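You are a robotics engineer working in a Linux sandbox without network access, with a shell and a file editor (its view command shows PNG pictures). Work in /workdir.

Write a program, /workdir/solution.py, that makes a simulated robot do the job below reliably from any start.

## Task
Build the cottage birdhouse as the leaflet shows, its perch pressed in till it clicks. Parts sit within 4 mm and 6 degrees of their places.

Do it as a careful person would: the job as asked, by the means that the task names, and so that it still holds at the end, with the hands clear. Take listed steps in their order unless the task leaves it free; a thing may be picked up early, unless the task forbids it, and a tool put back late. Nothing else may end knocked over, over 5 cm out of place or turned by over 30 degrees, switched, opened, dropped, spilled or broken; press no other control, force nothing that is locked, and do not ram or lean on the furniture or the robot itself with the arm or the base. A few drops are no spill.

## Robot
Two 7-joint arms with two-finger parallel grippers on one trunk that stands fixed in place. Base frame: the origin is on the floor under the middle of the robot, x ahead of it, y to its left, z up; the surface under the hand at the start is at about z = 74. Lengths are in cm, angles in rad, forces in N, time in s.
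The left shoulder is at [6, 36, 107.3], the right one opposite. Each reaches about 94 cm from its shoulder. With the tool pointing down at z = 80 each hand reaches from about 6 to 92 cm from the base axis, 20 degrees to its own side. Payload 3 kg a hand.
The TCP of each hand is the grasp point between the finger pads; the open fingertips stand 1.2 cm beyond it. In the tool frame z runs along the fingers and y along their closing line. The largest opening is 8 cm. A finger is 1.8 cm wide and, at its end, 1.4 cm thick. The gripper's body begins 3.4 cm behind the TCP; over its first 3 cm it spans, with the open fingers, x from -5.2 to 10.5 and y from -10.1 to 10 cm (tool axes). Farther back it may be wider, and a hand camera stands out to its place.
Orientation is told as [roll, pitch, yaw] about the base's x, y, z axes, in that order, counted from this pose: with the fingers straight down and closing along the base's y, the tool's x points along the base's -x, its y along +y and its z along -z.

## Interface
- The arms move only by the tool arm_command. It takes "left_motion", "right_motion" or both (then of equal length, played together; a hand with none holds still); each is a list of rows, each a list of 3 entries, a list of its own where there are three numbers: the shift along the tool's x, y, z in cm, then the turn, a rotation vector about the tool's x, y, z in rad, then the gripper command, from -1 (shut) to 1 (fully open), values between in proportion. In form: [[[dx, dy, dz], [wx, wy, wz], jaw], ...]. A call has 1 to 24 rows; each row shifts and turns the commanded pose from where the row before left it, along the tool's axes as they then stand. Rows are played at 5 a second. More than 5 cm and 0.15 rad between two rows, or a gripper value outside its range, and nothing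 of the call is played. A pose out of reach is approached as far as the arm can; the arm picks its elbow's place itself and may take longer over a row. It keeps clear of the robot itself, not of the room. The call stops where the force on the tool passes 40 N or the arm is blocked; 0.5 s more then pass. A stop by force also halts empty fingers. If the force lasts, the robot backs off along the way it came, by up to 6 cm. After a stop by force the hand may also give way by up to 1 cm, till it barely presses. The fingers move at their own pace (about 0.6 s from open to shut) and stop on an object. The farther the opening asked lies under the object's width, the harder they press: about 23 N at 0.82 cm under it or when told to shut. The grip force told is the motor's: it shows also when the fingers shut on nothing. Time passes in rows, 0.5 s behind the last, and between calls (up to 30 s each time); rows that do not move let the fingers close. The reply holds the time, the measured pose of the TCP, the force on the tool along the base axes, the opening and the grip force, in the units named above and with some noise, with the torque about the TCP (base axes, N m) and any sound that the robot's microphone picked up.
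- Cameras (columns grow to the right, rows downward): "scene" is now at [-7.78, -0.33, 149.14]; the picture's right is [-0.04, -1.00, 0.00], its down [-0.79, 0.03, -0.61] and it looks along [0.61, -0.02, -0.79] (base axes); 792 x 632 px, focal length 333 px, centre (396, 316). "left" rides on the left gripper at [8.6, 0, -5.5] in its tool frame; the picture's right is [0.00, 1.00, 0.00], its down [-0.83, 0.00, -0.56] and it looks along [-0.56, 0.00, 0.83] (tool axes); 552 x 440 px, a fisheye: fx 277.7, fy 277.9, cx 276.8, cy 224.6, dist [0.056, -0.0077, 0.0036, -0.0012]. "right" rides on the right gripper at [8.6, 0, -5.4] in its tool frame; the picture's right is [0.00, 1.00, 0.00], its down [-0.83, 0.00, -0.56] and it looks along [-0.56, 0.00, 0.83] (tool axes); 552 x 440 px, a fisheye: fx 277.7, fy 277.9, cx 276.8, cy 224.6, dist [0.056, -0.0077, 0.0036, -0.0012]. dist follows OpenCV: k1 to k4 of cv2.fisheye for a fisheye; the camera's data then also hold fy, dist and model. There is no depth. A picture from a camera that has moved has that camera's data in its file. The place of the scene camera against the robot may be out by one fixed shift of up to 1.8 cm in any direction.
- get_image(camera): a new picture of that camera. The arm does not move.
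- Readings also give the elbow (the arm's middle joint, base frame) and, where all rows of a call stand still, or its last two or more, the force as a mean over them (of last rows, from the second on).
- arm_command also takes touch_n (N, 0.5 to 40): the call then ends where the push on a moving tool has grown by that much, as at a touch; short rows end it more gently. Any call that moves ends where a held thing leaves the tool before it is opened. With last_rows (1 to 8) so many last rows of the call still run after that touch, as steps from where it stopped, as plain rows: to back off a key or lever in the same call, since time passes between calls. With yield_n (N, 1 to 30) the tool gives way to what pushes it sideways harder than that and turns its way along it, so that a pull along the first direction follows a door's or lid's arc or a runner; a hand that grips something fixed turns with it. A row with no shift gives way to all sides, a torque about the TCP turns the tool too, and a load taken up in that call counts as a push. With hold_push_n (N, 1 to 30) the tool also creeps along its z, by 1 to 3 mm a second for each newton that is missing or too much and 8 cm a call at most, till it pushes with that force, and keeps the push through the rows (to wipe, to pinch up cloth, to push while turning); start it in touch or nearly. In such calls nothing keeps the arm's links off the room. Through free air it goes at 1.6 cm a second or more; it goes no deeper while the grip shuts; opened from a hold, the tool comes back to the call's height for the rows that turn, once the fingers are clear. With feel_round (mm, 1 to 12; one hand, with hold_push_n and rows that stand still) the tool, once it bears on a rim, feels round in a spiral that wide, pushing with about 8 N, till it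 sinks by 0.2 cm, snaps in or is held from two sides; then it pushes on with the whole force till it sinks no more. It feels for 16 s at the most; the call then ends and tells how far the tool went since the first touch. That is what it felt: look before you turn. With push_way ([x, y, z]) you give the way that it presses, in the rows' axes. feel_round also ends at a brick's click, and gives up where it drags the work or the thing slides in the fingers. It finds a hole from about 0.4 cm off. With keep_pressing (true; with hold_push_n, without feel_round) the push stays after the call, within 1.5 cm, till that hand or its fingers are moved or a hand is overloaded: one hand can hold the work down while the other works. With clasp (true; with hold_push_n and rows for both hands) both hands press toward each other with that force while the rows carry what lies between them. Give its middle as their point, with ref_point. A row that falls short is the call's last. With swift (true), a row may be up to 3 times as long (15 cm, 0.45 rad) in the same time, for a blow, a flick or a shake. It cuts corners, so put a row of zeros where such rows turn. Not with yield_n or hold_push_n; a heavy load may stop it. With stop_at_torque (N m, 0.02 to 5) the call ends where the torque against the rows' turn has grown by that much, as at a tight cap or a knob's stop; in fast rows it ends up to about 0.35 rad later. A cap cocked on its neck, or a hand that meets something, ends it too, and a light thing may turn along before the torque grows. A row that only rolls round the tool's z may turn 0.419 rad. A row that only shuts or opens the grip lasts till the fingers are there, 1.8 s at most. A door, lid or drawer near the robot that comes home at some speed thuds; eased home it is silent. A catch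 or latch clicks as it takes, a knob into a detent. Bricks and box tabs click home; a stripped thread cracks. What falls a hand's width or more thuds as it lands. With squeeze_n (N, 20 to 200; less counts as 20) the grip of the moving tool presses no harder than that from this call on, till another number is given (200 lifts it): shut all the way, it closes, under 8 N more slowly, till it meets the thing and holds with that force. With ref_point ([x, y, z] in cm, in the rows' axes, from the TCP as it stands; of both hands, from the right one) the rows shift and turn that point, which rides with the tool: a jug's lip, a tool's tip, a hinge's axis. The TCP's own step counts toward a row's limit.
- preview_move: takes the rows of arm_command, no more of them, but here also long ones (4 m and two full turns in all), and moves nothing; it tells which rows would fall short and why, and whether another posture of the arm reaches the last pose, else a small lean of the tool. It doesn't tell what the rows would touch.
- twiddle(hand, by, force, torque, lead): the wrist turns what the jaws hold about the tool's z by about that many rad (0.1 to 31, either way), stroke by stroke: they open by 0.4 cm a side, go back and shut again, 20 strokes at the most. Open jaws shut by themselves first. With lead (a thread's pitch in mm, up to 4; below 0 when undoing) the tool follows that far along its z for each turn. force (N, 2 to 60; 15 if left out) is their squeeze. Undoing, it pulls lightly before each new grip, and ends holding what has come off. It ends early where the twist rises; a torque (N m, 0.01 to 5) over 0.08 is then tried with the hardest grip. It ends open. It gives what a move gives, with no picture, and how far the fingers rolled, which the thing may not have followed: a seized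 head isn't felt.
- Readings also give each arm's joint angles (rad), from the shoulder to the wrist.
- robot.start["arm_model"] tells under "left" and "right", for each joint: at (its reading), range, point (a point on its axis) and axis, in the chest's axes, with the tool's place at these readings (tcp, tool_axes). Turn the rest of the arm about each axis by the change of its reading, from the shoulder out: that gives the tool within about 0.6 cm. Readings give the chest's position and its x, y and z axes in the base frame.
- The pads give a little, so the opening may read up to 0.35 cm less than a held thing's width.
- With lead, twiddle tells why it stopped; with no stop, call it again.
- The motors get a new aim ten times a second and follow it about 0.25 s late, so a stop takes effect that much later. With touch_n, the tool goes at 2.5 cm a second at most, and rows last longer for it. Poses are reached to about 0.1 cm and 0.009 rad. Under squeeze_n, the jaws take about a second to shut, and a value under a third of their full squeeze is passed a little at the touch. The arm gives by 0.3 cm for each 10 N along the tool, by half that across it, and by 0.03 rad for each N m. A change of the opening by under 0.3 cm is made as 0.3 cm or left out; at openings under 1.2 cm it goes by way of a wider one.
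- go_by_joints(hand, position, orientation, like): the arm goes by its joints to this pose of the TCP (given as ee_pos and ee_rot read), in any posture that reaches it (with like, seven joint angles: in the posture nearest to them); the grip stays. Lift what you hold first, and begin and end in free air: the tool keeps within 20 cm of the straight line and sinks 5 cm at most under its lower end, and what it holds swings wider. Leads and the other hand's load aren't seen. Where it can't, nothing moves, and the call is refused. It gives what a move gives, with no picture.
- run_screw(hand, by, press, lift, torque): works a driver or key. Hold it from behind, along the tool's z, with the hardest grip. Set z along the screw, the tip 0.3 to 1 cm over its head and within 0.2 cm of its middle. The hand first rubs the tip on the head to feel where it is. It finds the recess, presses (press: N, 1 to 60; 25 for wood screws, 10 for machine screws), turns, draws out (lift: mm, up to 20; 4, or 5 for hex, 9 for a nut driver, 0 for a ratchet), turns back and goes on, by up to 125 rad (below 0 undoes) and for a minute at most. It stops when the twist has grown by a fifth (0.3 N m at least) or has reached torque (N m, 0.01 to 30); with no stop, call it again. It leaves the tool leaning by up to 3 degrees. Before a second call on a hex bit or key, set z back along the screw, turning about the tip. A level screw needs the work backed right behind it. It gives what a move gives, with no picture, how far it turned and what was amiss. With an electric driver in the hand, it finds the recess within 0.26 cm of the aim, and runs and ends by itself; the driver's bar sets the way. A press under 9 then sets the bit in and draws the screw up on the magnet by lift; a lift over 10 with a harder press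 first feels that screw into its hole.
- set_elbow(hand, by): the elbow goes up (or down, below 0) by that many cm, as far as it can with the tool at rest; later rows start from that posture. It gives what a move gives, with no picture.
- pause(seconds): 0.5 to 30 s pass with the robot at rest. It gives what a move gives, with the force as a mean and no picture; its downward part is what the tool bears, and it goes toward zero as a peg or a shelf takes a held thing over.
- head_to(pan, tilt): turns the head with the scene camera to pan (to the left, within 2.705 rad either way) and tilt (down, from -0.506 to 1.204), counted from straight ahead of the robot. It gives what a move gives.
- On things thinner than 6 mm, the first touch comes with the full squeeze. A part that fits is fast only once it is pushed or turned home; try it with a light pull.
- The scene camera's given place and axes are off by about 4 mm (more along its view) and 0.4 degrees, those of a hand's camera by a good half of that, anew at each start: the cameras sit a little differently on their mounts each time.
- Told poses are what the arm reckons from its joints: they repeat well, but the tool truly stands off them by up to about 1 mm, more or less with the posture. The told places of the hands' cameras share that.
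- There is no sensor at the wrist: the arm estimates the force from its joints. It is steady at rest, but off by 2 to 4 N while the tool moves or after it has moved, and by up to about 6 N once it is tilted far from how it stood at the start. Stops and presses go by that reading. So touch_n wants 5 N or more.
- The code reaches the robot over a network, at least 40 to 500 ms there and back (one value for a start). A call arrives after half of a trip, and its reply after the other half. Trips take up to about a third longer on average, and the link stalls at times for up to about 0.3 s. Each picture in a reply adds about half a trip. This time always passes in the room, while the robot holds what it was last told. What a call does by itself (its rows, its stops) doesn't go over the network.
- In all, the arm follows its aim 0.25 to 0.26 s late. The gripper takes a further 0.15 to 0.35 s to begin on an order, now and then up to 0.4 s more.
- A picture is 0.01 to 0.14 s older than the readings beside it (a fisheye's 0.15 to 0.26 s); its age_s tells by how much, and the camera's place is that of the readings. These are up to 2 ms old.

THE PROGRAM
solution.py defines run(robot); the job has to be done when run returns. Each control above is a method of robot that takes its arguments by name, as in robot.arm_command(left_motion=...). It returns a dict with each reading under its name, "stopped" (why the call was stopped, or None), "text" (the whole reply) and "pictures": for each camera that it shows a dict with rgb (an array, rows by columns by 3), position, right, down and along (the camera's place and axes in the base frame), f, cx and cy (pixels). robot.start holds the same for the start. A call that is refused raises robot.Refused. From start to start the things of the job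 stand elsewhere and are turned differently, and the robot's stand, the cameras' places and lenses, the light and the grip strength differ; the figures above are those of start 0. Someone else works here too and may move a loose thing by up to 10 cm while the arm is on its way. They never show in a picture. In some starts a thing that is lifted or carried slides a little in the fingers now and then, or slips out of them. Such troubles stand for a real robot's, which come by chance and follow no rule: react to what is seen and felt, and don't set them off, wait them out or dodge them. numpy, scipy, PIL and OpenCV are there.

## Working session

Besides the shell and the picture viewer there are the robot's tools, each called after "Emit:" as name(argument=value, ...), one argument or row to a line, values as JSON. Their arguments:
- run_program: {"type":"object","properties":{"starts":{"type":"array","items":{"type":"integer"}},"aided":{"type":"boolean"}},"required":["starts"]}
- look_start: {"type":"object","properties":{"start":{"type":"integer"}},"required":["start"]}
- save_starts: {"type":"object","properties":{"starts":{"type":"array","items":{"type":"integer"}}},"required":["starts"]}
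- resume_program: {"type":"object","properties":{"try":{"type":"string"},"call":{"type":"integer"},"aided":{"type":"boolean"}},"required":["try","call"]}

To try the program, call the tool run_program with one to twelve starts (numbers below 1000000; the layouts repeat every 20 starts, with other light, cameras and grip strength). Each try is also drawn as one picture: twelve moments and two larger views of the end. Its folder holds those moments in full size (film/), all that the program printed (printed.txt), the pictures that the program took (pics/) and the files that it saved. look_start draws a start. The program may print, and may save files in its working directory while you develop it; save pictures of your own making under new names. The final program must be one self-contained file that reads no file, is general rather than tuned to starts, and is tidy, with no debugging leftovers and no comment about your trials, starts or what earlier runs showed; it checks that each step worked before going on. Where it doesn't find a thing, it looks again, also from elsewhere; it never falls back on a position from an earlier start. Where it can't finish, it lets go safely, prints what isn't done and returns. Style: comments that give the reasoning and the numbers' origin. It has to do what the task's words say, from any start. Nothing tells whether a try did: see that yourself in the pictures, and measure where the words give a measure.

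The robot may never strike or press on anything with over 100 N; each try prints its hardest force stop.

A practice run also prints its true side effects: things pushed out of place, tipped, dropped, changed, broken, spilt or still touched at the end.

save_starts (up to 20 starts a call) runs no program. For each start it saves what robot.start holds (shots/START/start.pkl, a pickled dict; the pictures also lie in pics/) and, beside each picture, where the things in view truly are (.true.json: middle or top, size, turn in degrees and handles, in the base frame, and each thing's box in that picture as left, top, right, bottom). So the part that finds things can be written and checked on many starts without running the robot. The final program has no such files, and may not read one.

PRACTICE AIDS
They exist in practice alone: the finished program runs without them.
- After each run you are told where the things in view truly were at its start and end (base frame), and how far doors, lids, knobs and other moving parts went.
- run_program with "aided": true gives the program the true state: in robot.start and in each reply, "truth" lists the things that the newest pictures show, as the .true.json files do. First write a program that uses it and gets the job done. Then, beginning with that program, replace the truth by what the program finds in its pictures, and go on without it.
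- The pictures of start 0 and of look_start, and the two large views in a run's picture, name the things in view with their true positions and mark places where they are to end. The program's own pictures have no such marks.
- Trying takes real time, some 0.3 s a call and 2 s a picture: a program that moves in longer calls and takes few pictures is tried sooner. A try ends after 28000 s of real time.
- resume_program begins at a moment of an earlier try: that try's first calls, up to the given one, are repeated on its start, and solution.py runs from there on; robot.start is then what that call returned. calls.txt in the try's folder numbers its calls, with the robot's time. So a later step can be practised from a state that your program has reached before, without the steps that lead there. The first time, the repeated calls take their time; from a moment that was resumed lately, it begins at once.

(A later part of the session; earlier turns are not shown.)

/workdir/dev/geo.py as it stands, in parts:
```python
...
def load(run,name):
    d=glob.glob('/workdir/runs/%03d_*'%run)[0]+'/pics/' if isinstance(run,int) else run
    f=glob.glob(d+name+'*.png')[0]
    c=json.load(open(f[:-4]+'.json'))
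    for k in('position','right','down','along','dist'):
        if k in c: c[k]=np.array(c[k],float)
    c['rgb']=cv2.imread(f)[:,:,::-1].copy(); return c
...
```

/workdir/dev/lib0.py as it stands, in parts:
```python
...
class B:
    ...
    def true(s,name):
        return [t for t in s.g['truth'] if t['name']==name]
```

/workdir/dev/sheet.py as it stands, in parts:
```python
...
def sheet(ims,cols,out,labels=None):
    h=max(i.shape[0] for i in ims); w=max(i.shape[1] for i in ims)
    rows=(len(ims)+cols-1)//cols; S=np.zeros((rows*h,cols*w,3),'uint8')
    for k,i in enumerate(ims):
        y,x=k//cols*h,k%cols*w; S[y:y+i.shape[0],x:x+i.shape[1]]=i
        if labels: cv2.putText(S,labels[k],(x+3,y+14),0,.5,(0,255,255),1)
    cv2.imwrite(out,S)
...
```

```bash
cd /workdir && cat src/30_vision.py src/40_find.py
```

```text
# ------------------------------------------------------------------------------------------------------- pictures

class View:
    """One picture with its camera. `mount` corrects the camera's told place."""

    def __init__(self, picture, mount=None):
        self.rgb = picture['rgb'].astype(np.float32)
        self.light = (self.rgb / self.rgb.mean()) ** 2.2           # only in linear light does blur leave edges in place
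        self.focal = np.array([picture['f'], picture.get('fy', picture['f'])])
        self.centre = np.array([picture['cx'], picture['cy']]) - 0.5   # told from the first pixel's corner
        self.dist = picture['dist'] if picture.get('model') == 'fisheye' else None
        self.told = shift(*picture['position'])
        self.told[:3, :3] = Rotation.from_matrix(np.column_stack([picture[k] for k in ('right', 'down', 'along')])
                                                 ).as_matrix()
        self.pose = self.told if mount is None else self.told @ mount
        self.screens = []                    # (shape, pose) of what rides with the camera and blocks its view
        self.channels = {}

    def pixels(self, points):
        """Where points, given in the camera's frame, fall in the picture."""
        xy, z = points[..., :2], points[..., 2:]
        if self.dist is None:
            return self.centre + self.focal * xy / np.maximum(z, 1e-3)
        r = np.linalg.norm(xy, axis=-1, keepdims=True) + 1e-9
        angle = np.minimum(np.arctan2(r, z), 1.5)
        return self.centre + self.focal * xy / r * angle * np.polyval([*self.dist[::-1], 1.0], angle ** 2)

    def project(self, points):
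        return self.pixels(carry(inv(self.pose), points))

    def sight(self, uv):
        """The direction, in the room, in which a pixel looks."""
        xy = (uv - self.centre) / self.focal
        if self.dist is not None:
            r = angle = np.linalg.norm(xy) + 1e-9
            for _ in range(5):
                angle = r / np.polyval([*self.dist[::-1], 1.0], angle ** 2)
            xy = xy / r * np.tan(min(angle, 1.5))
        return self.pose[:3, :3] @ unit(np.array([*xy, 1.0]))

    def shows(self, uv, margin=3):
        """Which pixels lie in the picture? A fisheye's corners are black beyond 1.07 rad from its axis."""
        size = np.array(self.rgb.shape[1::-1])
        inside = ((uv >= margin) & (uv < size - 1 - margin)).all(axis=-1)
        if self.dist is not None:
            inside &= np.linalg.norm((uv - self.centre) / self.focal, axis=-1) < 1.1
        return inside

    def channel(self, name):
        if name not in self.channels:
            mixes = {'R': (1, 0, 0), 'G': (0, 1, 0), 'white': (0, 0, 1), 'blue': (-0.7, 0, 1), 'yellow': (0.5, 0.5, -0.4),
                     'red': (0.6, -1.2, 0), 'grey': (0.3, 0.4, 0.3)}
            self.channels[name] = self.light @ np.array(mixes[name], np.float32)
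        return self.channels[name]


def sample(image, uv):
    """The image's values at a two-dimensional array of pixel places."""
    uv = uv.astype(np.float32)
    return cv2.remap(image, uv[..., 0], uv[..., 1], cv2.INTER_CUBIC, borderMode=cv2.BORDER_REPLICATE)


class Sighting:
    """The edge points of a shape that a view should show, and where the picture has edges near them."""

    def __init__(self, view, shape, in_camera, screens, creases):
        eye = inv(in_camera)[:3, 3]
        sight = eye - shape.points
        sight /= np.linalg.norm(sight, axis=1, keepdims=True)
        facing1, facing2 = (sight * shape.face1).sum(axis=1), (sight * shape.face2).sum(axis=1)
        is_mark = shape.mark != 0
        outline = (facing1 > 0) != (facing2 > 0)
        crease = (np.minimum(facing1, facing2) > 0.15) & ((shape.face1 * shape.face2).sum(axis=1) < 0.5)
        use = np.where(is_mark, facing1 > 0.2, outline | (crease & creases))
        use &= np.abs((sight * shape.tangent).sum(axis=1)) < 0.97
        uv = view.pixels(carry(in_camera, shape.points))
        use &= view.shows(uv) & (carry(in_camera, shape.points)[:, 2] > 1)
        k = np.flatnonzero(use)
        k = k[~shape.hides(eye, shape.points[k] + 0.03 * sight[k], -0.005)]
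        for other, pose in screens:
            to_other = inv(pose) @ view.pose @ in_camera
            k = k[~other.hides(carry(to_other, eye), carry(to_other, shape.points[k]), 0.2)]
        self.view, self.points, self.tones = view, shape.points[k], shape.tones[k]
        ahead = view.pixels(carry(in_camera, self.points + 0.01 * shape.tangent[k])) - uv[k]
        ahead /= np.linalg.norm(ahead, axis=1, keepdims=True)
        outward = np.where(is_mark[k, None], shape.face2[k], shape.face1[k] + shape.face2[k])
        outward = view.pixels(carry(in_camera, self.points + 0.01 * outward)) - uv[k]
        self.normal = ahead[:, ::-1] * [1, -1]
        self.normal *= np.where((self.normal * outward).sum(axis=1) < 0, -1, 1)[:, None]
        self.sign = np.where(is_mark, shape.mark, outline)[k]      # 0: either side may be the brighter
        self.uv = uv[k]

    def search(self, reach):
        """Takes for each point the best edge within `reach` pixels across it: strong, near and the right way round."""
        if not len(self.points):
            self.found, self.weight, self.seen = np.zeros(0, bool), np.zeros(0), self.uv
            return
        t = np.arange(-reach - 1.5, reach + 1.51, 0.5)
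        line = self.uv[:, None] + t[:, None] * self.normal[:, None]
        beside = self.normal[:, None, ::-1] * [1, -1]
        profile = np.zeros(line.shape[:2])
        for tone in np.unique(self.tones):
            for signed in (True, False):
                k = (self.tones == tone) & ((self.sign != 0) == signed)
                if k.any():
                    image = self.view.channel(tone if signed else 'G')
                    profile[k] = np.mean([sample(image, line[k] + s * beside[k]) for s in (-1, 0, 1)], axis=0)
        # A step is judged as the eye and the grain see it, against the brightness round it.
        level = np.maximum(sample(self.view.channel('grey'), line).mean(axis=1, keepdims=True), 0.05)
        drop = (profile[:, :-4] - profile[:, 4:]) / (2.2 * level ** 0.55)
        drop = np.where(self.sign[:, None] == 0, np.abs(drop), drop * self.sign[:, None])
        t, left, middle, right = t[3:-3], drop[:, :-2], drop[:, 1:-1], drop[:, 2:]
        merit = np.minimum(middle, 0.25) * np.exp(-0.5 * (t / reach) ** 2) * ((middle >= left) & (middle > right))
        rows, best = np.arange(len(merit)), merit.argmax(axis=1)
        left, middle, right = left[rows, best], middle[rows, best], right[rows, best]
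        offset = t[best] + 0.25 * (right - left) / np.maximum(2 * middle - left - right, 1e-6)
        self.found = merit[rows, best] > 0.025                     # the grain makes steps of about 0.02
        self.weight = self.found * np.clip(middle / 0.15, 0, 1) * np.where(self.sign == 0, 0.5, 1.0)
        self.seen = self.uv + np.where(self.found, offset, 0.0)[:, None] * self.normal

    def misses(self, in_camera):
        return ((self.view.pixels(carry(in_camera, self.points)) - self.seen) * self.normal).sum(axis=1)


def align(subjects, place, spread, reaches=(8, 5, 3, 2, 2), creases=True):
    """Moves models till their edges lie on the pictures' edges.

    `subjects` lists (view, shape, screens); place(x) gives each shape's pose in its camera for the unknowns x, whose
    likely sizes are `spread`. Returns x, the share of the edge points that the pictures bear out, and the sightings.
    """
    x, spread = np.zeros(len(spread)), np.asarray(spread, float)
    for reach in reaches:
        sightings = [Sighting(view, shape, T, screens, creases and reach <= 2)
                     for (view, shape, screens), T in zip(subjects, place(x))]
        if sum(len(s.points) for s in sightings) < 8:
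            return x, 0.0, sightings
        for s in sightings:
            s.search(reach)
        weight = np.concatenate([s.weight for s in sightings])

        def misses(x):
            return np.concatenate([s.misses(T) for s, T in zip(sightings, place(x))])

        miss, start = misses(x), x.copy()
        J = np.column_stack([(misses(x + 1e-4 * e) - miss) / 1e-4 for e in np.eye(len(x))])
        for scale in (0.6, 0.4, 0.25, 0.2, 0.2):
            w = weight / (1 + ((miss + J @ (x - start)) / (scale * reach)) ** 2) ** 2
            # Neighbouring points share their errors, so each counts as if it were good to a whole pixel only.
            x = np.linalg.solve(J.T @ (w[:, None] * J) + np.diag(spread ** -2.0), J.T @ (w * (J @ start - miss)))
    found = np.concatenate([s.found for s in sightings])
    return x, float(np.mean(found & (np.abs(misses(x)) < 1.0))), sightings



# -------------------------------------------------------------------------------------------------- finding things

# Each colour as ranges of log(red / green), log(blue / green) and log(green), all counted from the table's brown. That
# takes out the light's and the camera's cast. The ranges lie round what the parts show, with room for shade.
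COLOURS = {'table': ((-0.16, 0.16), (-0.2, 0.2), (-1.0, 0.7)), 'green': ((-1.3, -0.65), (-0.45, 0.25), (-0.4, 3)),
           'blue': ((-1.4, -0.65), (0.42, 1.4), (-0.4, 3)), 'white': ((-0.66, -0.18), (0.06, 0.8), (0.2, 3)),
           'red': ((0.6, 2.0), (0.1, 1.3), (-2, 1)), 'yellow': ((-0.45, 0.25), (-2.5, -0.65), (-0.3, 3)),
           'seed': ((-0.5, -0.18), (-0.45, 0.17), (0.95, 3)), 'wood': ((-0.13, 0.25), (-0.65, -0.12), (0.2, 1.4)),
           'rack': ((-0.08, 0.3), (-0.7, -0.17), (-0.7, 1.4)), 'peat': ((-0.32, -0.03), (0.09, 0.45), (-1.3, -0.15))}


def likeness(logs, colour):
    """For each pixel, from 0 to 1, how well it agrees with a colour."""
    low, high = np.array(COLOURS[colour], np.float32).T
    return np.clip(0.5 + np.minimum(logs - low, high - logs) / np.float32([0.1, 0.12, 0.3]), 0, 1).min(axis=-1)


class Search:
    """Seeks things in one view by their colours and silhouettes."""

    def __init__(self, view, table=None):
        self.view, self.maps = view, {}
        light = cv2.GaussianBlur(view.light, (0, 0), 0.8) + 0.01
        logs = np.log(light / light[..., 1:2])[..., [0, 2, 1]]
        logs[..., 2] = np.log(light[..., 1])
        # The table's brown is the commonest one straight ahead; then its slow changes over the picture are followed.
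        uv = view.project(np.mgrid[40:90, -50:50, TABLE:TABLE + 1].reshape(3, -1).T)
        ahead = logs[tuple(uv[view.shows(uv)].astype(int).T[::-1])]
        brown = ahead[(ahead[:, 0] > 0.3) & (ahead[:, 0] < 1.3) & (ahead[:, 1] < -0.3)]
        logs -= np.median(brown, axis=0) if len(brown) else 0
        self.bare = likeness(logs, 'table')
        self.logs = logs - cv2.blur(logs * self.bare[..., None], (61, 61)) / (cv2.blur(self.bare, (61, 61))[..., None] + 0.02)
        self.open = np.ones(logs.shape[:2], np.uint8)              # the pixels that nothing else accounts for
        if table is not None:
            rim = carry(shift(*table.mean(axis=0), TABLE), np.column_stack([
                rectangle(*(np.array(TABLE_SIZE) + 3)), np.zeros(4)]))
            rim = np.vstack([along(a, b, 2.0) for a, b in zip(rim, np.roll(rim, -1, axis=0))])
            self.open = cv2.fillPoly(self.open * 0, [view.project(rim).astype(np.int32)], 1)
        for shape, pose in view.screens:
            self.cover(shape, pose)

    def like(self, colour):
        if colour not in self.maps:
            self.maps[colour] = likeness(self.logs, colour)
        return self.maps[colour]

    def table(self):
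        """The table's nearest right and farthest left corner: where a rectangle of its size is most like it."""
        grid = np.stack(np.meshgrid(np.arange(10, 125.0), np.arange(-90, 90.0), [TABLE], indexing='ij'), axis=-1)[:, :, 0]
        like = sample(self.bare, self.view.project(grid)) - 0.3
        fits = cv2.matchTemplate(like, np.ones(TABLE_SIZE, np.float32), cv2.TM_CCORR)
        corner = grid[np.unravel_index(fits.argmax(), fits.shape)][:2]
        return np.array([corner, corner + TABLE_SIZE])

    def paint(self, image, outlines, value, origin=(0, 0)):
        for uv in outlines:
            cv2.fillConvexPoly(image, cv2.convexHull(np.int32(16 * (uv - origin))), value, cv2.LINE_8, 4)

    def cover(self, shape, pose):
        """Takes a known thing out of the search. Its edges are drawn piece by piece, as a fisheye bends them."""
        free = np.ones_like(self.open)
        for solid in shape.solids:
            points = solid.corners[solid.hull.simplices]
            points = np.concatenate([points, (points + np.roll(points, 1, axis=1)) / 2], axis=1)
            self.paint(free, self.view.project(carry(pose, points)), 0)
        self.open &= cv2.erode(free, np.ones((5, 5), np.uint8))

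    def overlap(self, shape, pose):
        """From 0 to 1, how well each of the shape's colours fills its silhouette and keeps within it."""
        outlines = [[self.view.project(carry(pose, s)) for s in solids] for _, solids in shape.patches]
        uv = np.vstack([uv for patch in outlines for uv in patch])
        band = int(np.clip(0.15 * np.ptp(uv, axis=0).max(), 3, 8))
        low = np.maximum(uv.min(axis=0) - band, 0).astype(int)
        high = np.minimum(uv.max(axis=0) + band + 1, self.open.shape[::-1]).astype(int)
        if (high - low < 2 * band).any():
            return 0.0
        window = np.s_[low[1]:high[1], low[0]:high[0]]
        labels, score = np.zeros_like(self.open[window]), 1.0
        for k, patch in enumerate(outlines):
            self.paint(labels, patch, k + 1, low)
        for k, (colour, _) in enumerate(shape.patches):
            inside, like = np.uint8(labels == k + 1), self.like(colour)[window] * self.open[window]
            near = cv2.dilate(inside, np.ones((2 * band + 1, 2 * band + 1), np.uint8))
            area = (inside * (0.4 + 0.6 * self.open[window])).sum()            # what is hidden counts a little against
            score *= 2 * (like * inside).sum() / (area + (like * near).sum() + 1)
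        return score ** (1 / len(shape.patches))

    def seeds(self, shape, rest):
        """Places to start from, under the thickest clusters of each of the shape's colours: (place, pose about it)."""
        size = 0.4 * shape.radius * self.view.focal[0] / (1.2 * (self.view.pose[2, 3] - TABLE))
        for colour, solids in shape.patches:
            middle = carry(rest, np.vstack(solids).mean(axis=0))
            dense = cv2.GaussianBlur(self.like(colour) * self.open, (0, 0), np.clip(size, 1.5, 20))
            rows, columns = np.nonzero((dense == cv2.dilate(dense, np.ones((7, 7)))) & (dense > 0.03))
            for k in np.argsort(-dense[rows, columns])[:4]:
                sight = self.view.sight(np.array([columns[k], rows[k]]))
                if sight[2] < -0.2:
                    point = self.view.pose[:3, 3] + sight * (middle[2] - self.view.pose[2, 3]) / sight[2]
                    yield point[:2], shift(-middle[0], -middle[1]) @ rest

    def sharpen(self, shape, pose):
        """Fits the edges of a shape that lies on the table, and of what stands in it. Returns support and pose."""
        parts, frame = [(shape, np.eye(4))] + shape.stock, shift(*carry(pose, shape.middle))

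        def moved(x):
            return frame @ flat(x[0], x[1], 0, x[2]) @ inv(frame) @ pose

        subjects = [(self.view, part, self.view.screens + [(other, pose @ U) for other, U in parts if U is not T])
                    for part, T in parts]
        x, support, _ = align(subjects, lambda x: [inv(self.view.pose) @ moved(x) @ T for _, T in parts],
                              [0.5, 0.5, 0.1], (4, 3, 2))
        return support, moved(x)


def find(shape, searches):
    """The pose in which the shape best matches all the views, or None if it matches none of them well."""
    def score(place, rest):
        return sum(search.overlap(shape, place @ rest) ** 2 for search in searches)

    starts, found = [], []
    for point, rest in (seed for search in searches for rest in shape.rests for seed in search.seeds(shape, rest)):
        tries = [flat(*point, 0, yaw) for yaw in shape.yaws]
        starts += sorted(((score(place, rest), place, rest) for place in tries), key=lambda t: -t[0])[:3]
    for best, place, rest in sorted(starts, key=lambda t: -t[0])[:10]:
        # The longest stride is about the pitch of a rack, where the match has false peaks.
        for stride in np.array([0.45, 0.16, 0.08, 0.04, 0.45, 0.08, 0.04, 0.02]) * max(shape.radius, 4):
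            moves = [flat(x, y, 0, yaw / shape.radius) for x, y, yaw in stride * np.vstack([np.eye(3), -np.eye(3)])]
            for _ in range(6):
                better, moved = max(((score(place @ move, rest), place @ move) for move in moves), key=lambda m: m[0])
                if better <= best:
                    break
                best, place = better, moved
        found.append((best, place, rest))
    if not found:
        return None
    _, place, rest = max(found, key=lambda f: f[0])
    search = max(searches, key=lambda s: s.overlap(shape, place @ rest))
    overlap = search.overlap(shape, place @ rest)
    if overlap < 0.45 or not len(shape.points):
        return place @ rest if overlap >= 0.45 else None
    # Some silhouettes hardly change with a quarter or half turn, as the base's and the perch's. The edges decide.
    tries = [place @ T @ rest for T in QUARTER_TURNS if search.overlap(shape, place @ T @ rest) > 0.8 * overlap]
    return max((search.sharpen(shape, T) for T in tries), key=lambda t: t[0])[1]
```

```bash
cd /workdir && cat src/50_arm.py; cat dev/hook.py; cat dev/tools.py; cat dev/t7.py; cat dev/t3.py
```

```text
# ----------------------------------------------------------------------------------------------------------- arms

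WRIST = 20.7                                 # from the TCP back to the wrist's middle, as the arm's model has it


def heading(T):
    """The yaw of a tool pose in the sense of tool_at, read from its closing line."""
    return np.arctan2(-T[0, 1], T[1, 1])


def blend(A, B, s, winding=0):
    """The pose at the share s of the way from A to B. The heading and the rest of the turn change evenly, each for
    itself, so that a level thing stays level; `winding` adds whole turns to go round the other way."""
    a, b = heading(A), heading(B)
    first, last = turn(Z, -a) @ A, turn(Z, -b) @ B
    T = turn(Z, a + s * (wrap(b - a) + 2 * np.pi * winding)) @ first @ turn(rotvec(inv(first) @ last), s)
    T[:3, 3] = A[:3, 3] + s * (B[:3, 3] - A[:3, 3])
    return T


class Kinematics:
    """An arm's model, to know beforehand whether a pose is within its reach and its joints' ranges."""

    def __init__(self, model, chest):
        self.at, self.range = np.array(model['at']), np.array(model['range'])
        self.points = carry(chest, model['point'])
        self.axes = np.array(model['axis']) @ chest[:3, :3].T
        self.axes /= np.linalg.norm(self.axes, axis=1, keepdims=True)
        self.tool = shift(*model['tcp'])
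        self.tool[:3, :3] = Rotation.from_matrix(np.array(model['tool_axes']).T).as_matrix()
        self.tool = chest @ self.tool
        self.shoulder = self.points[0]

    def forward(self, q):
        """The tool's pose, and a point on each joint's axis and that axis."""
        T, points, axes = np.eye(4), [], []
        for point, axis, angle in zip(self.points, self.axes, q - self.at):
            points.append(T[:3, :3] @ point + T[:3, 3])
            axes.append(T[:3, :3] @ axis)
            U = turn(axis, angle)
            U[:3, 3] = point - U[:3, :3] @ point
            T = T @ U
        return T @ self.tool, np.array(points), np.array(axes)

    def solve(self, T, q):
        """The joint angles next to q that reach T with the elbow kept up, as the robot likes it; None if none do."""
        weights = np.array([1, 1, 1, 30, 30, 30.0])                # a radian counts as much as 30 cm
        for _ in range(25):
            U, points, axes = self.forward(q)
            error = weights * np.r_[T[:3, 3] - U[:3, 3], cv2.Rodrigues(T[:3, :3] @ U[:3, :3].T)[0].ravel()]
            if np.linalg.norm(error) < 0.05:
                return q
            J = weights[:, None] * np.vstack([np.cross(axes, U[:3, 3] - points).T, axes.T])
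            inverse = J.T @ np.linalg.inv(J @ J.T + np.eye(6))
            dq = inverse @ error - (np.eye(7) - inverse @ J)[:, 2] * q[2] * min(0.5, 0.05 * np.linalg.norm(error))
            q = np.clip(q + dq * min(1.0, 0.4 / np.abs(dq).max()), *self.range.T)
        return None

    def posture(self, T):
        """Joint angles for T, sought from the arm's first posture swung round toward it; None if there are none."""
        swing = np.arctan2(*(carry(T, (0, 0, -WRIST)) - self.shoulder)[1::-1]) - np.arctan2(
            *(self.tool[:3, 3] - self.shoulder)[1::-1])
        q, middle = self.at.copy(), self.range[6].mean()
        q[0] += swing * self.axes[0, 2]
        q[6] = middle + wrap(q[6] + (heading(T) - heading(self.tool) - swing) * self.axes[6, 2] - middle)
        return self.solve(T, np.clip(q, *self.range.T))

    def slack(self, q):
        """How far the joints are from their stops. An elbow under 0.65 rad is as good as stretched out."""
        return -1.0 if q is None else min((q - self.range[:, 0]).min(), (self.range[:, 1] - q).min(), q[3] - 0.65)

    def follow(self, A, B, q, winding):
        """The joint angles after the way from A to B, and the least slack on it."""
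        n = 1 + int(max(apart(A, B)[0] / 10, (apart(A, B)[1] + 6.3 * abs(winding)) / 0.35))
        least = np.inf
        for k in range(1, n + 1):
            q = self.solve(blend(A, B, k / n, winding), q)
            least = min(least, self.slack(q))
            if q is None:
                break
        return q, least

    def way(self, A, B, q):
        """The better way round from A to B: (winding, joint angles at its end, least slack)."""
        best = (0, *self.follow(A, B, q, 0))
        if best[2] < 0.1:
            winding = -1 if wrap(heading(B) - heading(A)) > 0 else 1
            best = max(best, (winding, *self.follow(A, B, q, winding)), key=lambda w: w[2])
        return best


class Arm:
    """One arm with its hand. `aim` mirrors the commanded pose, from which the robot counts each row."""

    def __init__(self, robot, side):
        self.robot, self.side, self.reply = robot, side, robot.start
        chest = shift(*robot.start['chest position'])
        chest[:3, :3] = np.array(robot.start['chest axes']).T
        self.model = Kinematics(robot.start['arm_model'][side], chest)
        self.aim, self.jaw = self.pose, 1.0
        self.told_mount = inv(self.pose) @ View(robot.start['pictures'][side]).told
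        self.mount = np.eye(4)               # correction of the camera's told place, found on the base
        self.settled = True

    def reading(self, name):
        return np.array(self.reply[f'{self.side}_{name}'], float)

    @property
    def pose(self):
        T = shift(*self.reading('ee_pos'))
        T[:3, :3] = Rotation.from_euler('xyz', self.reading('ee_rot')).as_matrix() @ DOWN[:3, :3]
        return T

    @property
    def joints(self):
        return self.reading('joint angles')

    @property
    def force(self):
        return self.reading('force')

    @property
    def opening(self):
        return float(self.reading('grip_width'))

    def play(self, poses, **options):
        """Sends one row for each pose. Returns why the call was stopped, or None."""
        rows, line = [], [self.aim]
        for T in poses:
            d = inv(line[-1]) @ T
            d = np.r_[d[:3, 3].round(2), rotvec(d).round(4)]       # the robot takes shifts in steps of 0.01 cm
            rows.append([d[:3].tolist(), d[3:].tolist(), self.jaw])
            line.append(line[-1] @ step(d))
        self.reply = self.robot.arm_command(**{f'{self.side}_motion': rows}, **options)
        self.aim = self.pose if self.reply['stopped'] else line[-1]
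        self.settled = False
        return self.reply['stopped']

    def glide(self, T, speed=3.5, winding=0, **options):
        """Goes straight to T at `speed` cm a row at most, easing in and out. Returns why it was stopped, or None."""
        A = self.aim
        distance, angle = apart(A, T)
        rows = max(distance / speed, (angle + 2 * np.pi * abs(winding)) / (0.035 * speed))
        calls = max(1, int(np.ceil(rows / 19)))
        n = int(np.ceil(rows / calls))
        pace = np.array([0.3, 0.7] + [1.0] * (n - 2) + [0.6, 0.3, 0.1] if n >= 2 else [0.5, 0.5])
        for call in range(calls):
            shares = (call + np.cumsum(pace) / pace.sum()) / calls
            stopped = self.play([blend(A, T, s, winding) for s in shares], **options)
            if stopped:
                return stopped
        return None

    def go(self, T, speed=3.5):
        """A move through free air, which has to arrive."""
        winding = self.model.way(self.aim, T, self.joints)[0] if apart(self.aim, T)[1] > 0.2 else 0
        stopped = self.glide(T, speed, winding)
        distance, angle = apart(self.pose, T)
        if stopped or distance > 0.6 or angle > 0.05:
            self.aim = self.pose
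            raise Trouble(f'the {self.side} hand fell {distance:.1f} cm, {angle:.2f} rad short of its aim: {stopped}')

    def grip(self, opening):
        """Sets the jaws to an opening in cm; 0 shuts them with their full force."""
        self.jaw = float(np.clip(opening / 4 - 1, -1, 1))
        self.play([self.aim])

    def look(self):
        if not self.settled:                 # the picture is up to 0.26 s old, so the arm has to have rested that long
            self.reply = self.robot.pause(seconds=0.5)
            self.settled = True
        view = View(self.robot.get_image(camera=self.side)['pictures'][self.side], self.mount)
        view.tool = view.told @ inv(self.told_mount)
        view.screens = [(Shape(finger_solids(self.opening) + HAND_SOLIDS[:1]), view.tool)]
        return view

    def eye_on(self, point, distance, yaw, lean):
        """The tool pose from which the camera has `point` in the middle of its picture."""
        T = tool_at((0, 0, 0), yaw, lean)
        return shift(*(point - carry(T @ self.told_mount, (0, 0, distance)))) @ T


# ---- development hook: records every view for replay
import pickle as _pk
_LOG = []
_look0 = Arm.look
def _look(self):
    real = self.robot.get_image
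    got = {}
    class _R:
        def __getattr__(s, k): return getattr(rob, k)
        def get_image(s, **k):
            got['r'] = real(**k); return got['r']
    rob = self.robot; self.robot = _R()
    try: v = _look0(self)
    finally: self.robot = rob
    v.n = len(_LOG); v.truth = got['r'].get('truth')
    _LOG.append(dict(side=self.side, pic=got['r']['pictures'][self.side], opening=self.opening, mount=self.mount, told_mount=self.told_mount, truth=v.truth, aim=self.aim, pose=self.pose, q=self.joints, clock=self.reply['clock']))
    return v
Arm.look = _look
def _save():
    out = [dict(l, pic={k: v for k, v in l['pic'].items() if k != 'rgb'}) for l in _LOG]
    _pk.dump(out, open('views.pkl', 'wb'))
np.set_printoptions(precision=3, suppress=True, linewidth=160)
import sys,glob,pickle,json,os,time
sys.path.insert(0,'/workdir/dev')
from geo import load,rect
from sheet import sheet
for _f in sorted(glob.glob('/workdir/src/*.py')): exec(compile(open(_f).read(),_f,'exec'))
np.set_printoptions(precision=3,suppress=True,linewidth=160)
def draw(sightings,poses=None,k=3,pad=25,gain=1.2,rot=True):
    s0=sightings[0]; uv=np.vstack([s.uv for s in sightings])
    h,w=s0.view.rgb.shape[:2]
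    if len(uv)==0: uv=np.array([[0,0],[w,h]])
    x0,y0=np.maximum(uv.min(0)-pad,0).astype(int); x1,y1=np.minimum(uv.max(0)+pad,[w,h]).astype(int)
    if k>20: k=k/max(x1-x0,y1-y0)
    im=np.clip(s0.view.rgb[y0:y1,x0:x1,::-1]*gain,0,255).astype('uint8'); im=cv2.resize(im,None,fx=k,fy=k,interpolation=cv2.INTER_CUBIC)
    for i,s in enumerate(sightings):
        p=s.uv if poses is None else s.view.pixels(carry(poses[i],s.points))
        if not hasattr(s,'seen'): continue
        m=((p-s.seen)*s.normal).sum(1)
        for q,f,e in zip(p,s.found,m):
            c=(0,255,0) if f and abs(e)<.5 else (0,200,255) if f and abs(e)<1 else (0,0,255)
            cv2.circle(im,tuple(np.round(((q-[x0,y0]+.5)*k-.5)*16).astype(int)),16,c,-1,cv2.LINE_AA,4)
    return cv2.rotate(im,cv2.ROTATE_180) if rot and s0.view.dist is not None else im
def rundir(run): return glob.glob('/workdir/runs/%03d_*'%run)[0]
def views(run,mounts=None):
    d=rundir(run); L=pickle.load(open(glob.glob(d+'/**/views.pkl',recursive=True)[0],'rb'))
    fs=[f for f in sorted(glob.glob(d+'/pics/*.png')) if 'scene' not in f and not os.path.basename(f).startswith('000')]
    fs.sort(key=lambda f:int(os.path.basename(f).split('_')[0])); fs=fs[len(fs)-len(L):] if len(fs)>len(L) else fs
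    out=[]
    for l,f in zip(L,fs):
        v=View(dict(l['pic'],rgb=cv2.imread(f)[:,:,::-1]),l['mount'] if mounts is None else mounts[l['side']])
        v.tool=v.told@inv(l['told_mount']); v.screens=[(fingers(round(l['opening'],1)),v.tool),(PALM,v.tool)]
        v.log=l; v.file=f; v.side=l['side']; out.append(v)
    return out
def rundir(run,start=None): return glob.glob('/workdir/runs/%03d_start%s'%(run,'*' if start is None else start))[0]
def views(run,start=None,mounts=None):
    d=rundir(run,start); L=pickle.load(open(d+'/views.pkl','rb'))
    fs=[f for f in glob.glob(d+'/pics/*.png') if 'scene' not in f and not os.path.basename(f).startswith('000')]
    fs.sort(key=lambda f:int(os.path.basename(f).split('_')[0])); fs=fs[len(fs)-len(L):] if len(fs)>len(L) else fs
    out=[]
    for l,f in zip(L,fs):
        v=View(dict(l['pic'],rgb=cv2.imread(f)[:,:,::-1]),l['mount'] if mounts is None else mounts[l['side']])
        v.tool=v.told@inv(l['told_mount']); v.screens=[(fingers(round(l['opening'],1)),v.tool),(PALM,v.tool)]
        v.log=l; v.file=f; v.side=l['side']; out.append(v)
    return out
def truth(start):
    t=json.load(open(f'/workdir/shots/{start%20}/pics/000_scene.true.json'))['things']; o={}
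    for x in t:
        n=x['name'].split()[-1] if 'wall' not in x['name'] else x['name'].split()[0]; c=x['centre']; F=lambda z:flat(c[0],c[1],z,x['yaw']*DEG)
        T={'base':F(76.2),'plug':F(74),'cake':F(74),'post':F(76.1),'window':F(74.8),'gable':F(74.8),'entrance':F(74.8)@shift(0,.45,0),'fence':F(74.6),'roof':F(84),
           'finch':F(74.9)@turn(X,90*DEG)@shift(.1,0,-1.4),'perch':F(74.6)@shift(0,1.5,0)}[n]
        o.setdefault(n,[]).append(T)
    return o
def ortho(v,T,xr,yr,ppc=20,gain=1.3,tick=1):
    xs=np.arange(xr[0],xr[1],1/ppc); ys=np.arange(yr[1],yr[0],-1/ppc); XX,YY=np.meshgrid(xs,ys)
    uv=v.project(carry(T,np.stack([XX,YY,0*XX],-1))).astype('float32')
    im=np.clip(cv2.remap(v.rgb[:,:,::-1].copy(),uv[...,0],uv[...,1],cv2.INTER_CUBIC)*gain,0,255).astype('uint8')
    if tick:
        for x in np.arange(np.ceil(xr[0]/tick)*tick,xr[1],tick):
            u=int(round((x-xr[0])*ppc)); cv2.putText(im,'%g'%x,(u+1,10),0,.35,(0,255,255),1)
            for y in np.arange(np.ceil(yr[0]/tick)*tick,yr[1],tick): cv2.drawMarker(im,(u,int(round((yr[1]-y)*ppc))),(255,255,0),cv2.MARKER_CROSS,3)
        for y in np.arange(np.ceil(yr[0]/tick)*tick,yr[1],tick): cv2.putText(im,'%g'%y,(0,int(round((yr[1]-y)*ppc))-1),0,.35,(0,255,255),1)
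    return im
from tools import *
ims=[]
for s in (20,21,22,24,27,29,31,34,37,38):
    t=truth(s); sc=View(load(rundir(11,s)+'/pics/','018_scene')); B=t['base'][0]; V=views(11,s)
    x,su,_=align([(sc,BASE,[])],lambda x:[inv(shift(*x)@sc.pose)@B],[1,1,1],(10,8,5,3,2)); sc.pose=shift(*x)@sc.pose
    t0=time.time(); tb=Search(sc).table(); SS=[Search(v,tb) for v in (sc,V[0],V[2])]; print(s,end=' ')
    ref={BASE:B,ROOF:t['roof'][0],WALL_RACK:t['window'][1]@shift(0,3,-.8),POST_RACK:t['post'][1]@shift(0,2.9,-2.1),FENCE_RACK:t['fence'][0]@shift(0,2.6,-.6),LEAFLET:None,CAKE:t['cake'][0],FINCH:t['finch'][0],PLUG:t['plug'][0],PERCH:t['perch'][0]}
    for sh,R in ref.items():
        T=find(sh,SS)
        if T is None: print(sh.name,'NONE',end=' '); continue
        ov='/'.join('%d'%(S.overlap(sh,T)*10) for S in SS)
        for S in SS: S.cover(sh,T); [S.cover(p,T@U) for p,U in sh.stock]
        if R is None: print('leaf',T[:2,3].round(0),round(yaw_of(T)/DEG),ov,end=' '); continue
        print(sh.name.split()[-1],'%.1f,%d %s'%(np.linalg.norm(carry(T,sh.middle)-carry(R,sh.middle)),wrap(rotvec(T@inv(R))[2],2*np.pi/(len(sh.turns) if sh is not POST_RACK else 2))/DEG,ov),end=' ')
    print('%.1fs'%(time.time()-t0))
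    ims.append((sc.rgb[:,:,::-1]*(.4+.6*SS[0].open[...,None])).astype('uint8')[130:450,100:700])
sheet(ims[:6],3,'/workdir/view/a.png')
from tools import *
V=views(9); B=flat(57.9,8.6,76.2,-93*DEG)
for off in (0,.5,1.0):
  for side,vs in (('right',V[:8]),('left',V[8:16])):
    for v in vs: v.centre=np.array([v.log['pic']['cx'],v.log['pic']['cy']])-off
    def pl(x): return [inv(v.told@step(x[6:12]))@B@step(x[:6]) for v in vs]
    x,sup,S=align([(v,BASE,v.screens) for v in vs],pl,[.5,.5,.2,.002,.002,.03,.3,.3,.3,.006,.006,.006])
    m=np.concatenate([s.misses(T)[s.found] for s,T in zip(S,pl(x))]); m=m[abs(m)<1]
    print(off,side,x[:3],x[3:6]*1000,'mount',x[6:9],x[9:]*1000,'rms %.3f'%m.std())
s=pickle.load(open('/workdir/shots/6/start.pkl','rb'))
print(np.array(s['arm_model']['left']['range']).T, np.array(s['arm_model']['right']['range']).T)
print(np.array(s['arm_model']['left']['point']),s['arm_model']['left']['tcp'],s['arm_model']['left']['at'],np.array(s['arm_model']['left']['axis']))
for k in range(20):
    s=pickle.load(open(f'/workdir/shots/{k}/start.pkl','rb')); print(k,s['left_ee_pos'],s['right_ee_pos'],s['left_ee_rot'],s['right_ee_rot'],s['chest position'])
```

View /workdir/start0/pics/000_scene.png

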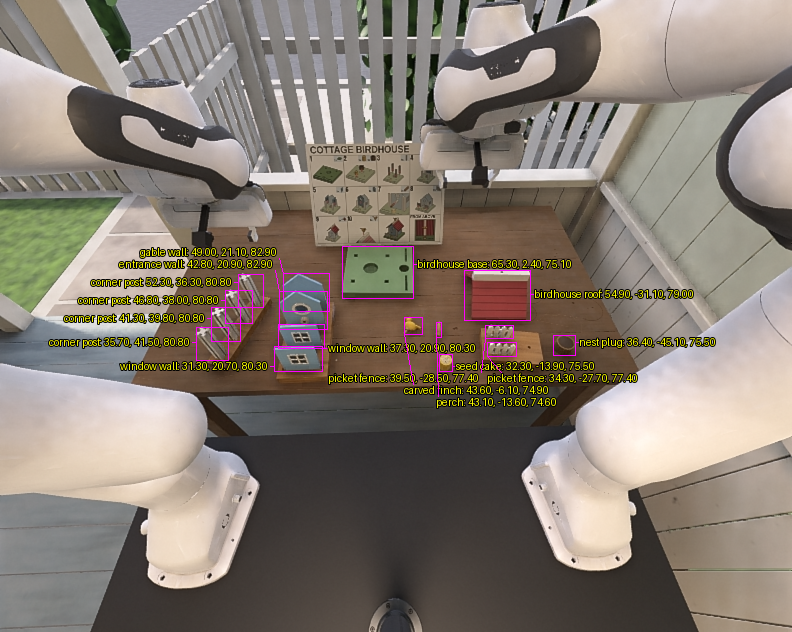

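```bash
cd /workdir && ls view dev runs pics; python3 - <<'E'
import json
t=json.load(open('/workdir/shots/0/pics/000_scene.true.json'))
print(t.keys())
for x in t['things']: print(x)
E
```

```text
dev:
e1.py
e2.py
e3.py
geo.py
hook.py
lib0.py
old_arm.py
sheet.py
summ.py
t1.py
t2.py
t3.py
t4.py
t5.py
t6.py
t7.py
tools.py

pics:

runs:
002_start6
003_start2
004_start2
005_start6
006_start6
007_start6
008_start6
009_start6
010_start6
011_start20
011_start21
011_start22
011_start24
011_start27
011_start29
011_start31
011_start34
011_start37
011_start38

view:
a.png
all0.png
all1.png
b.png
dict_keys(['time_s', 'things'])
{'name': 'birdhouse base', 'centre': [65.3, 2.4, 75.1], 'size': [20.0, 20.6, 2.2], 'yaw': -2.0, 'tilt': 0, 'foot_top_z': [74.0, 76.2], 'box': [342, 246, 413, 298]}
{'name': 'nest plug', 'centre': [36.4, -45.1, 75.5], 'size': [4.4, 4.4, 3.0], 'yaw': 44.0, 'tilt': 0, 'foot_top_z': [74.0, 77.0], 'box': [553, 335, 575, 355]}
{'name': 'seed cake', 'centre': [32.3, -13.9, 75.5], 'size': [3.0, 3.0, 3.0], 'yaw': -149.0, 'tilt': 0, 'foot_top_z': [74.0, 77.0], 'box': [439, 354, 452, 371]}
{'name': 'corner post', 'centre': [35.7, 41.5, 80.8], 'size': [2.2, 2.2, 11.8], 'yaw': -107.0, 'tilt': 0, 'foot_top_z': [74.9, 86.7], 'box': [196, 327, 228, 360]}
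{'name': 'corner post', 'centre': [41.3, 39.8, 80.8], 'size': [2.2, 2.2, 11.8], 'yaw': -107.0, 'tilt': 0, 'foot_top_z': [74.9, 86.7], 'box': [211, 307, 240, 341]}
{'name': 'corner post', 'centre': [46.8, 38.0, 80.8], 'size': [2.2, 2.2, 11.8], 'yaw': -107.0, 'tilt': 0, 'foot_top_z': [74.9, 86.7], 'box': [225, 290, 252, 323]}
{'name': 'corner post', 'centre': [52.3, 36.3, 80.8], 'size': [2.2, 2.2, 11.8], 'yaw': -107.0, 'tilt': 0, 'foot_top_z': [74.9, 86.7], 'box': [238, 274, 263, 307]}
{'name': 'window wall', 'centre': [31.3, 20.7, 80.3], 'size': [8.7, 11.0, 0.6], 'yaw': -89.0, 'tilt': 90, 'foot_top_z': [74.8, 85.8], 'box': [274, 346, 322, 371]}
{'name': 'window wall', 'centre': [37.3, 20.9, 80.3], 'size': [8.7, 11.0, 0.6], 'yaw': -89.0, 'tilt': 90, 'foot_top_z': [74.8, 85.8], 'box': [278, 324, 324, 348]}
{'name': 'entrance wall', 'centre': [42.8, 20.9, 82.9], 'size': [9.7, 16.2, 1.5], 'yaw': -89.0, 'tilt': 90, 'foot_top_z': [74.8, 91.0], 'box': [279, 291, 327, 329]}
{'name': 'gable wall', 'centre': [49.0, 21.1, 82.9], 'size': [9.7, 16.2, 0.6], 'yaw': -89.0, 'tilt': 92, 'foot_top_z': [74.8, 91.0], 'box': [283, 273, 329, 311]}
{'name': 'picket fence', 'centre': [34.3, -27.7, 77.4], 'size': [6.0, 0.6, 5.7], 'yaw': -98.0, 'tilt': 0, 'foot_top_z': [74.6, 80.3], 'box': [487, 342, 516, 356]}
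{'name': 'picket fence', 'centre': [39.5, -28.5, 77.4], 'size': [6.0, 0.6, 5.7], 'yaw': -98.0, 'tilt': 0, 'foot_top_z': [74.6, 80.3], 'box': [485, 325, 513, 338]}
{'name': 'birdhouse roof', 'centre': [54.9, -31.1, 79.0], 'size': [17.6, 15.0, 10.0], 'yaw': 178.0, 'tilt': 0, 'foot_top_z': [74.0, 84.0], 'box': [464, 270, 530, 320]}
{'name': 'carved finch', 'centre': [43.6, -6.1, 74.9], 'size': [4.8, 1.8, 5.4], 'yaw': 55.0, 'tilt': 90, 'foot_top_z': [74.0, 75.8], 'box': [404, 317, 422, 334]}
{'name': 'perch', 'centre': [43.1, -13.6, 74.6], 'size': [1.3, 1.3, 4.6], 'yaw': -100.0, 'tilt': 90, 'foot_top_z': [74.0, 75.3], 'box': [436, 322, 441, 337]}
```

```bash
cd /workdir && ls runs/005_start6/pics | grep png | tr '\n' ' '; ls runs/002_start6/pics runs/003_start2/pics runs/004_start2/pics | grep png | tr '\n' ' '; cat dev/sheet.py; cat dev/e3.py; cat dev/geo.py
```

```text
000_left.png 000_right.png 000_scene.png 003_scene.png 005_right.png 007_right.png 010_right.png 012_right.png 015_right.png 017_right.png 021_right.png 023_right.png 026_right.png 028_right.png 031_right.png 033_right.png 035_right.png 039_right.png 041_right.png 044_right.png 048_left.png 050_left.png 054_left.png 057_left.png 061_left.png 063_left.png 066_left.png 068_left.png 000_left.png 000_right.png 000_scene.png 000_left.png 000_right.png 000_scene.png 005_right.png 000_left.png 000_right.png 000_scene.png 005_right.png 007_right.png 009_right.png 012_right.png 014_right.png 016_right.png 019_right.png 021_right.png 023_right.png 026_right.png 028_right.png 030_right.png import cv2,numpy as np,glob,sys,os
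def sheet(ims,cols,out,labels=None):
    h=max(i.shape[0] for i in ims); w=max(i.shape[1] for i in ims)
    rows=(len(ims)+cols-1)//cols; S=np.zeros((rows*h,cols*w,3),'uint8')
    for k,i in enumerate(ims):
        y,x=k//cols*h,k%cols*w; S[y:y+i.shape[0],x:x+i.shape[1]]=i
        if labels: cv2.putText(S,labels[k],(x+3,y+14),0,.5,(0,255,255),1)
    cv2.imwrite(out,S)
if __name__=='__main__':
    run=glob.glob('/workdir/runs/%03d_*'%int(sys.argv[1]))[0]; a,b=int(sys.argv[2]),int(sys.argv[3])
    fs=[f for f in sorted(glob.glob(run+'/pics/*.png')) if 'scene' not in f and not os.path.basename(f).startswith('000')][a:b]
    ims=[cv2.rotate(cv2.imread(f),cv2.ROTATE_180) for f in fs]
    sheet(ims,3,sys.argv[4] if len(sys.argv)>4 else '/workdir/view/a.png',[os.path.basename(f) for f in fs])
def run(robot):
    L,R=Arm(robot,'left'),Arm(robot,'right')
    def over(A,x,y):
        T=tool_at((0,0,0),0,22*DEG); return shift(*(np.array([x,y,118])-(T@A.told_mount)[:3,3]))@T
    L.go(over(L,42,34),4.5); L.look()
    R.go(over(R,52,-10),4.5); R.look()
    R.go(over(R,42,-38),4.5); R.look()
    L.go(over(L,55,18),4.5); L.look()
    L.go(tool_at((38,45,112),0),4.5); R.go(tool_at((38,-45,112),0),4.5)
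    robot.get_image(camera='scene')
    _save()
import numpy as np, cv2, json, glob, os
from scipy.spatial.transform import Rotation as Rot
def load(run,name):
    d=glob.glob('/workdir/runs/%03d_*'%run)[0]+'/pics/' if isinstance(run,int) else run
    f=glob.glob(d+name+'*.png')[0]
    c=json.load(open(f[:-4]+'.json'))
    for k in('position','right','down','along','dist'):
        if k in c: c[k]=np.array(c[k],float)
    c['rgb']=cv2.imread(f)[:,:,::-1].copy(); return c
def proj(c,P):
    P=np.asarray(P,float)-c['position']
    x,y,z=P@c['right'],P@c['down'],P@c['along']
    if c.get('model')=='fisheye':
        r=np.hypot(x,y)+1e-9; th=np.arctan2(r,z); k=c['dist']; t2=th*th
        s=th*(1+t2*(k[0]+t2*(k[1]+t2*(k[2]+t2*k[3]))))/r
    else: s=1/z
    return np.stack([c['cx']+c['f']*x*s,c['cy']+c.get('fy',c['f'])*y*s],-1)
def Rz(a): return Rot.from_rotvec([0,0,a]).as_matrix()
def rect(c,o,ex,ey,xr,yr,ppc=40,grid=True,gain=1.):
    xs=np.arange(xr[0],xr[1],1/ppc); ys=np.arange(yr[1],yr[0],-1/ppc)
    X,Y=np.meshgrid(xs,ys); P=np.array(o)+X[...,None]*np.array(ex)+Y[...,None]*np.array(ey)
    uv=proj(c,P).astype('float32')
    im=cv2.remap(c['rgb'][:,:,::-1].copy(),uv[...,0],uv[...,1],cv2.INTER_CUBIC)
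    im=np.clip(im*gain,0,255).astype('uint8')
    if grid:
        for x in range(int(np.ceil(xr[0])),int(xr[1])+1):
            u=int(round((x-xr[0])*ppc))
            cv2.putText(im,str(x),(u+1,10),0,.35,(0,255,255),1)
            for y in range(int(np.ceil(yr[0])),int(yr[1])+1):
                v=int(round((yr[1]-y)*ppc)); cv2.drawMarker(im,(u,v),(255,255,0),cv2.MARKER_CROSS,5)
        for y in range(int(np.ceil(yr[0])),int(yr[1])+1):
            cv2.putText(im,str(y),(0,int(round((yr[1]-y)*ppc))-1),0,.35,(0,255,255),1)
    return im
```

```bash
cd /workdir && python3 - <<'E'
import cv2,glob,sys
sys.path.insert(0,'dev')
from sheet import sheet
fs=sorted(glob.glob('runs/004_start2/pics/0*_right.png'))[1:]
ims=[cv2.resize(cv2.rotate(cv2.imread(f),cv2.ROTATE_180),None,fx=.5,fy=.5) for f in fs]
sheet(ims,4,'view/a.png',[f[-13:] for f in fs])
E
```

```text
(no output)
```

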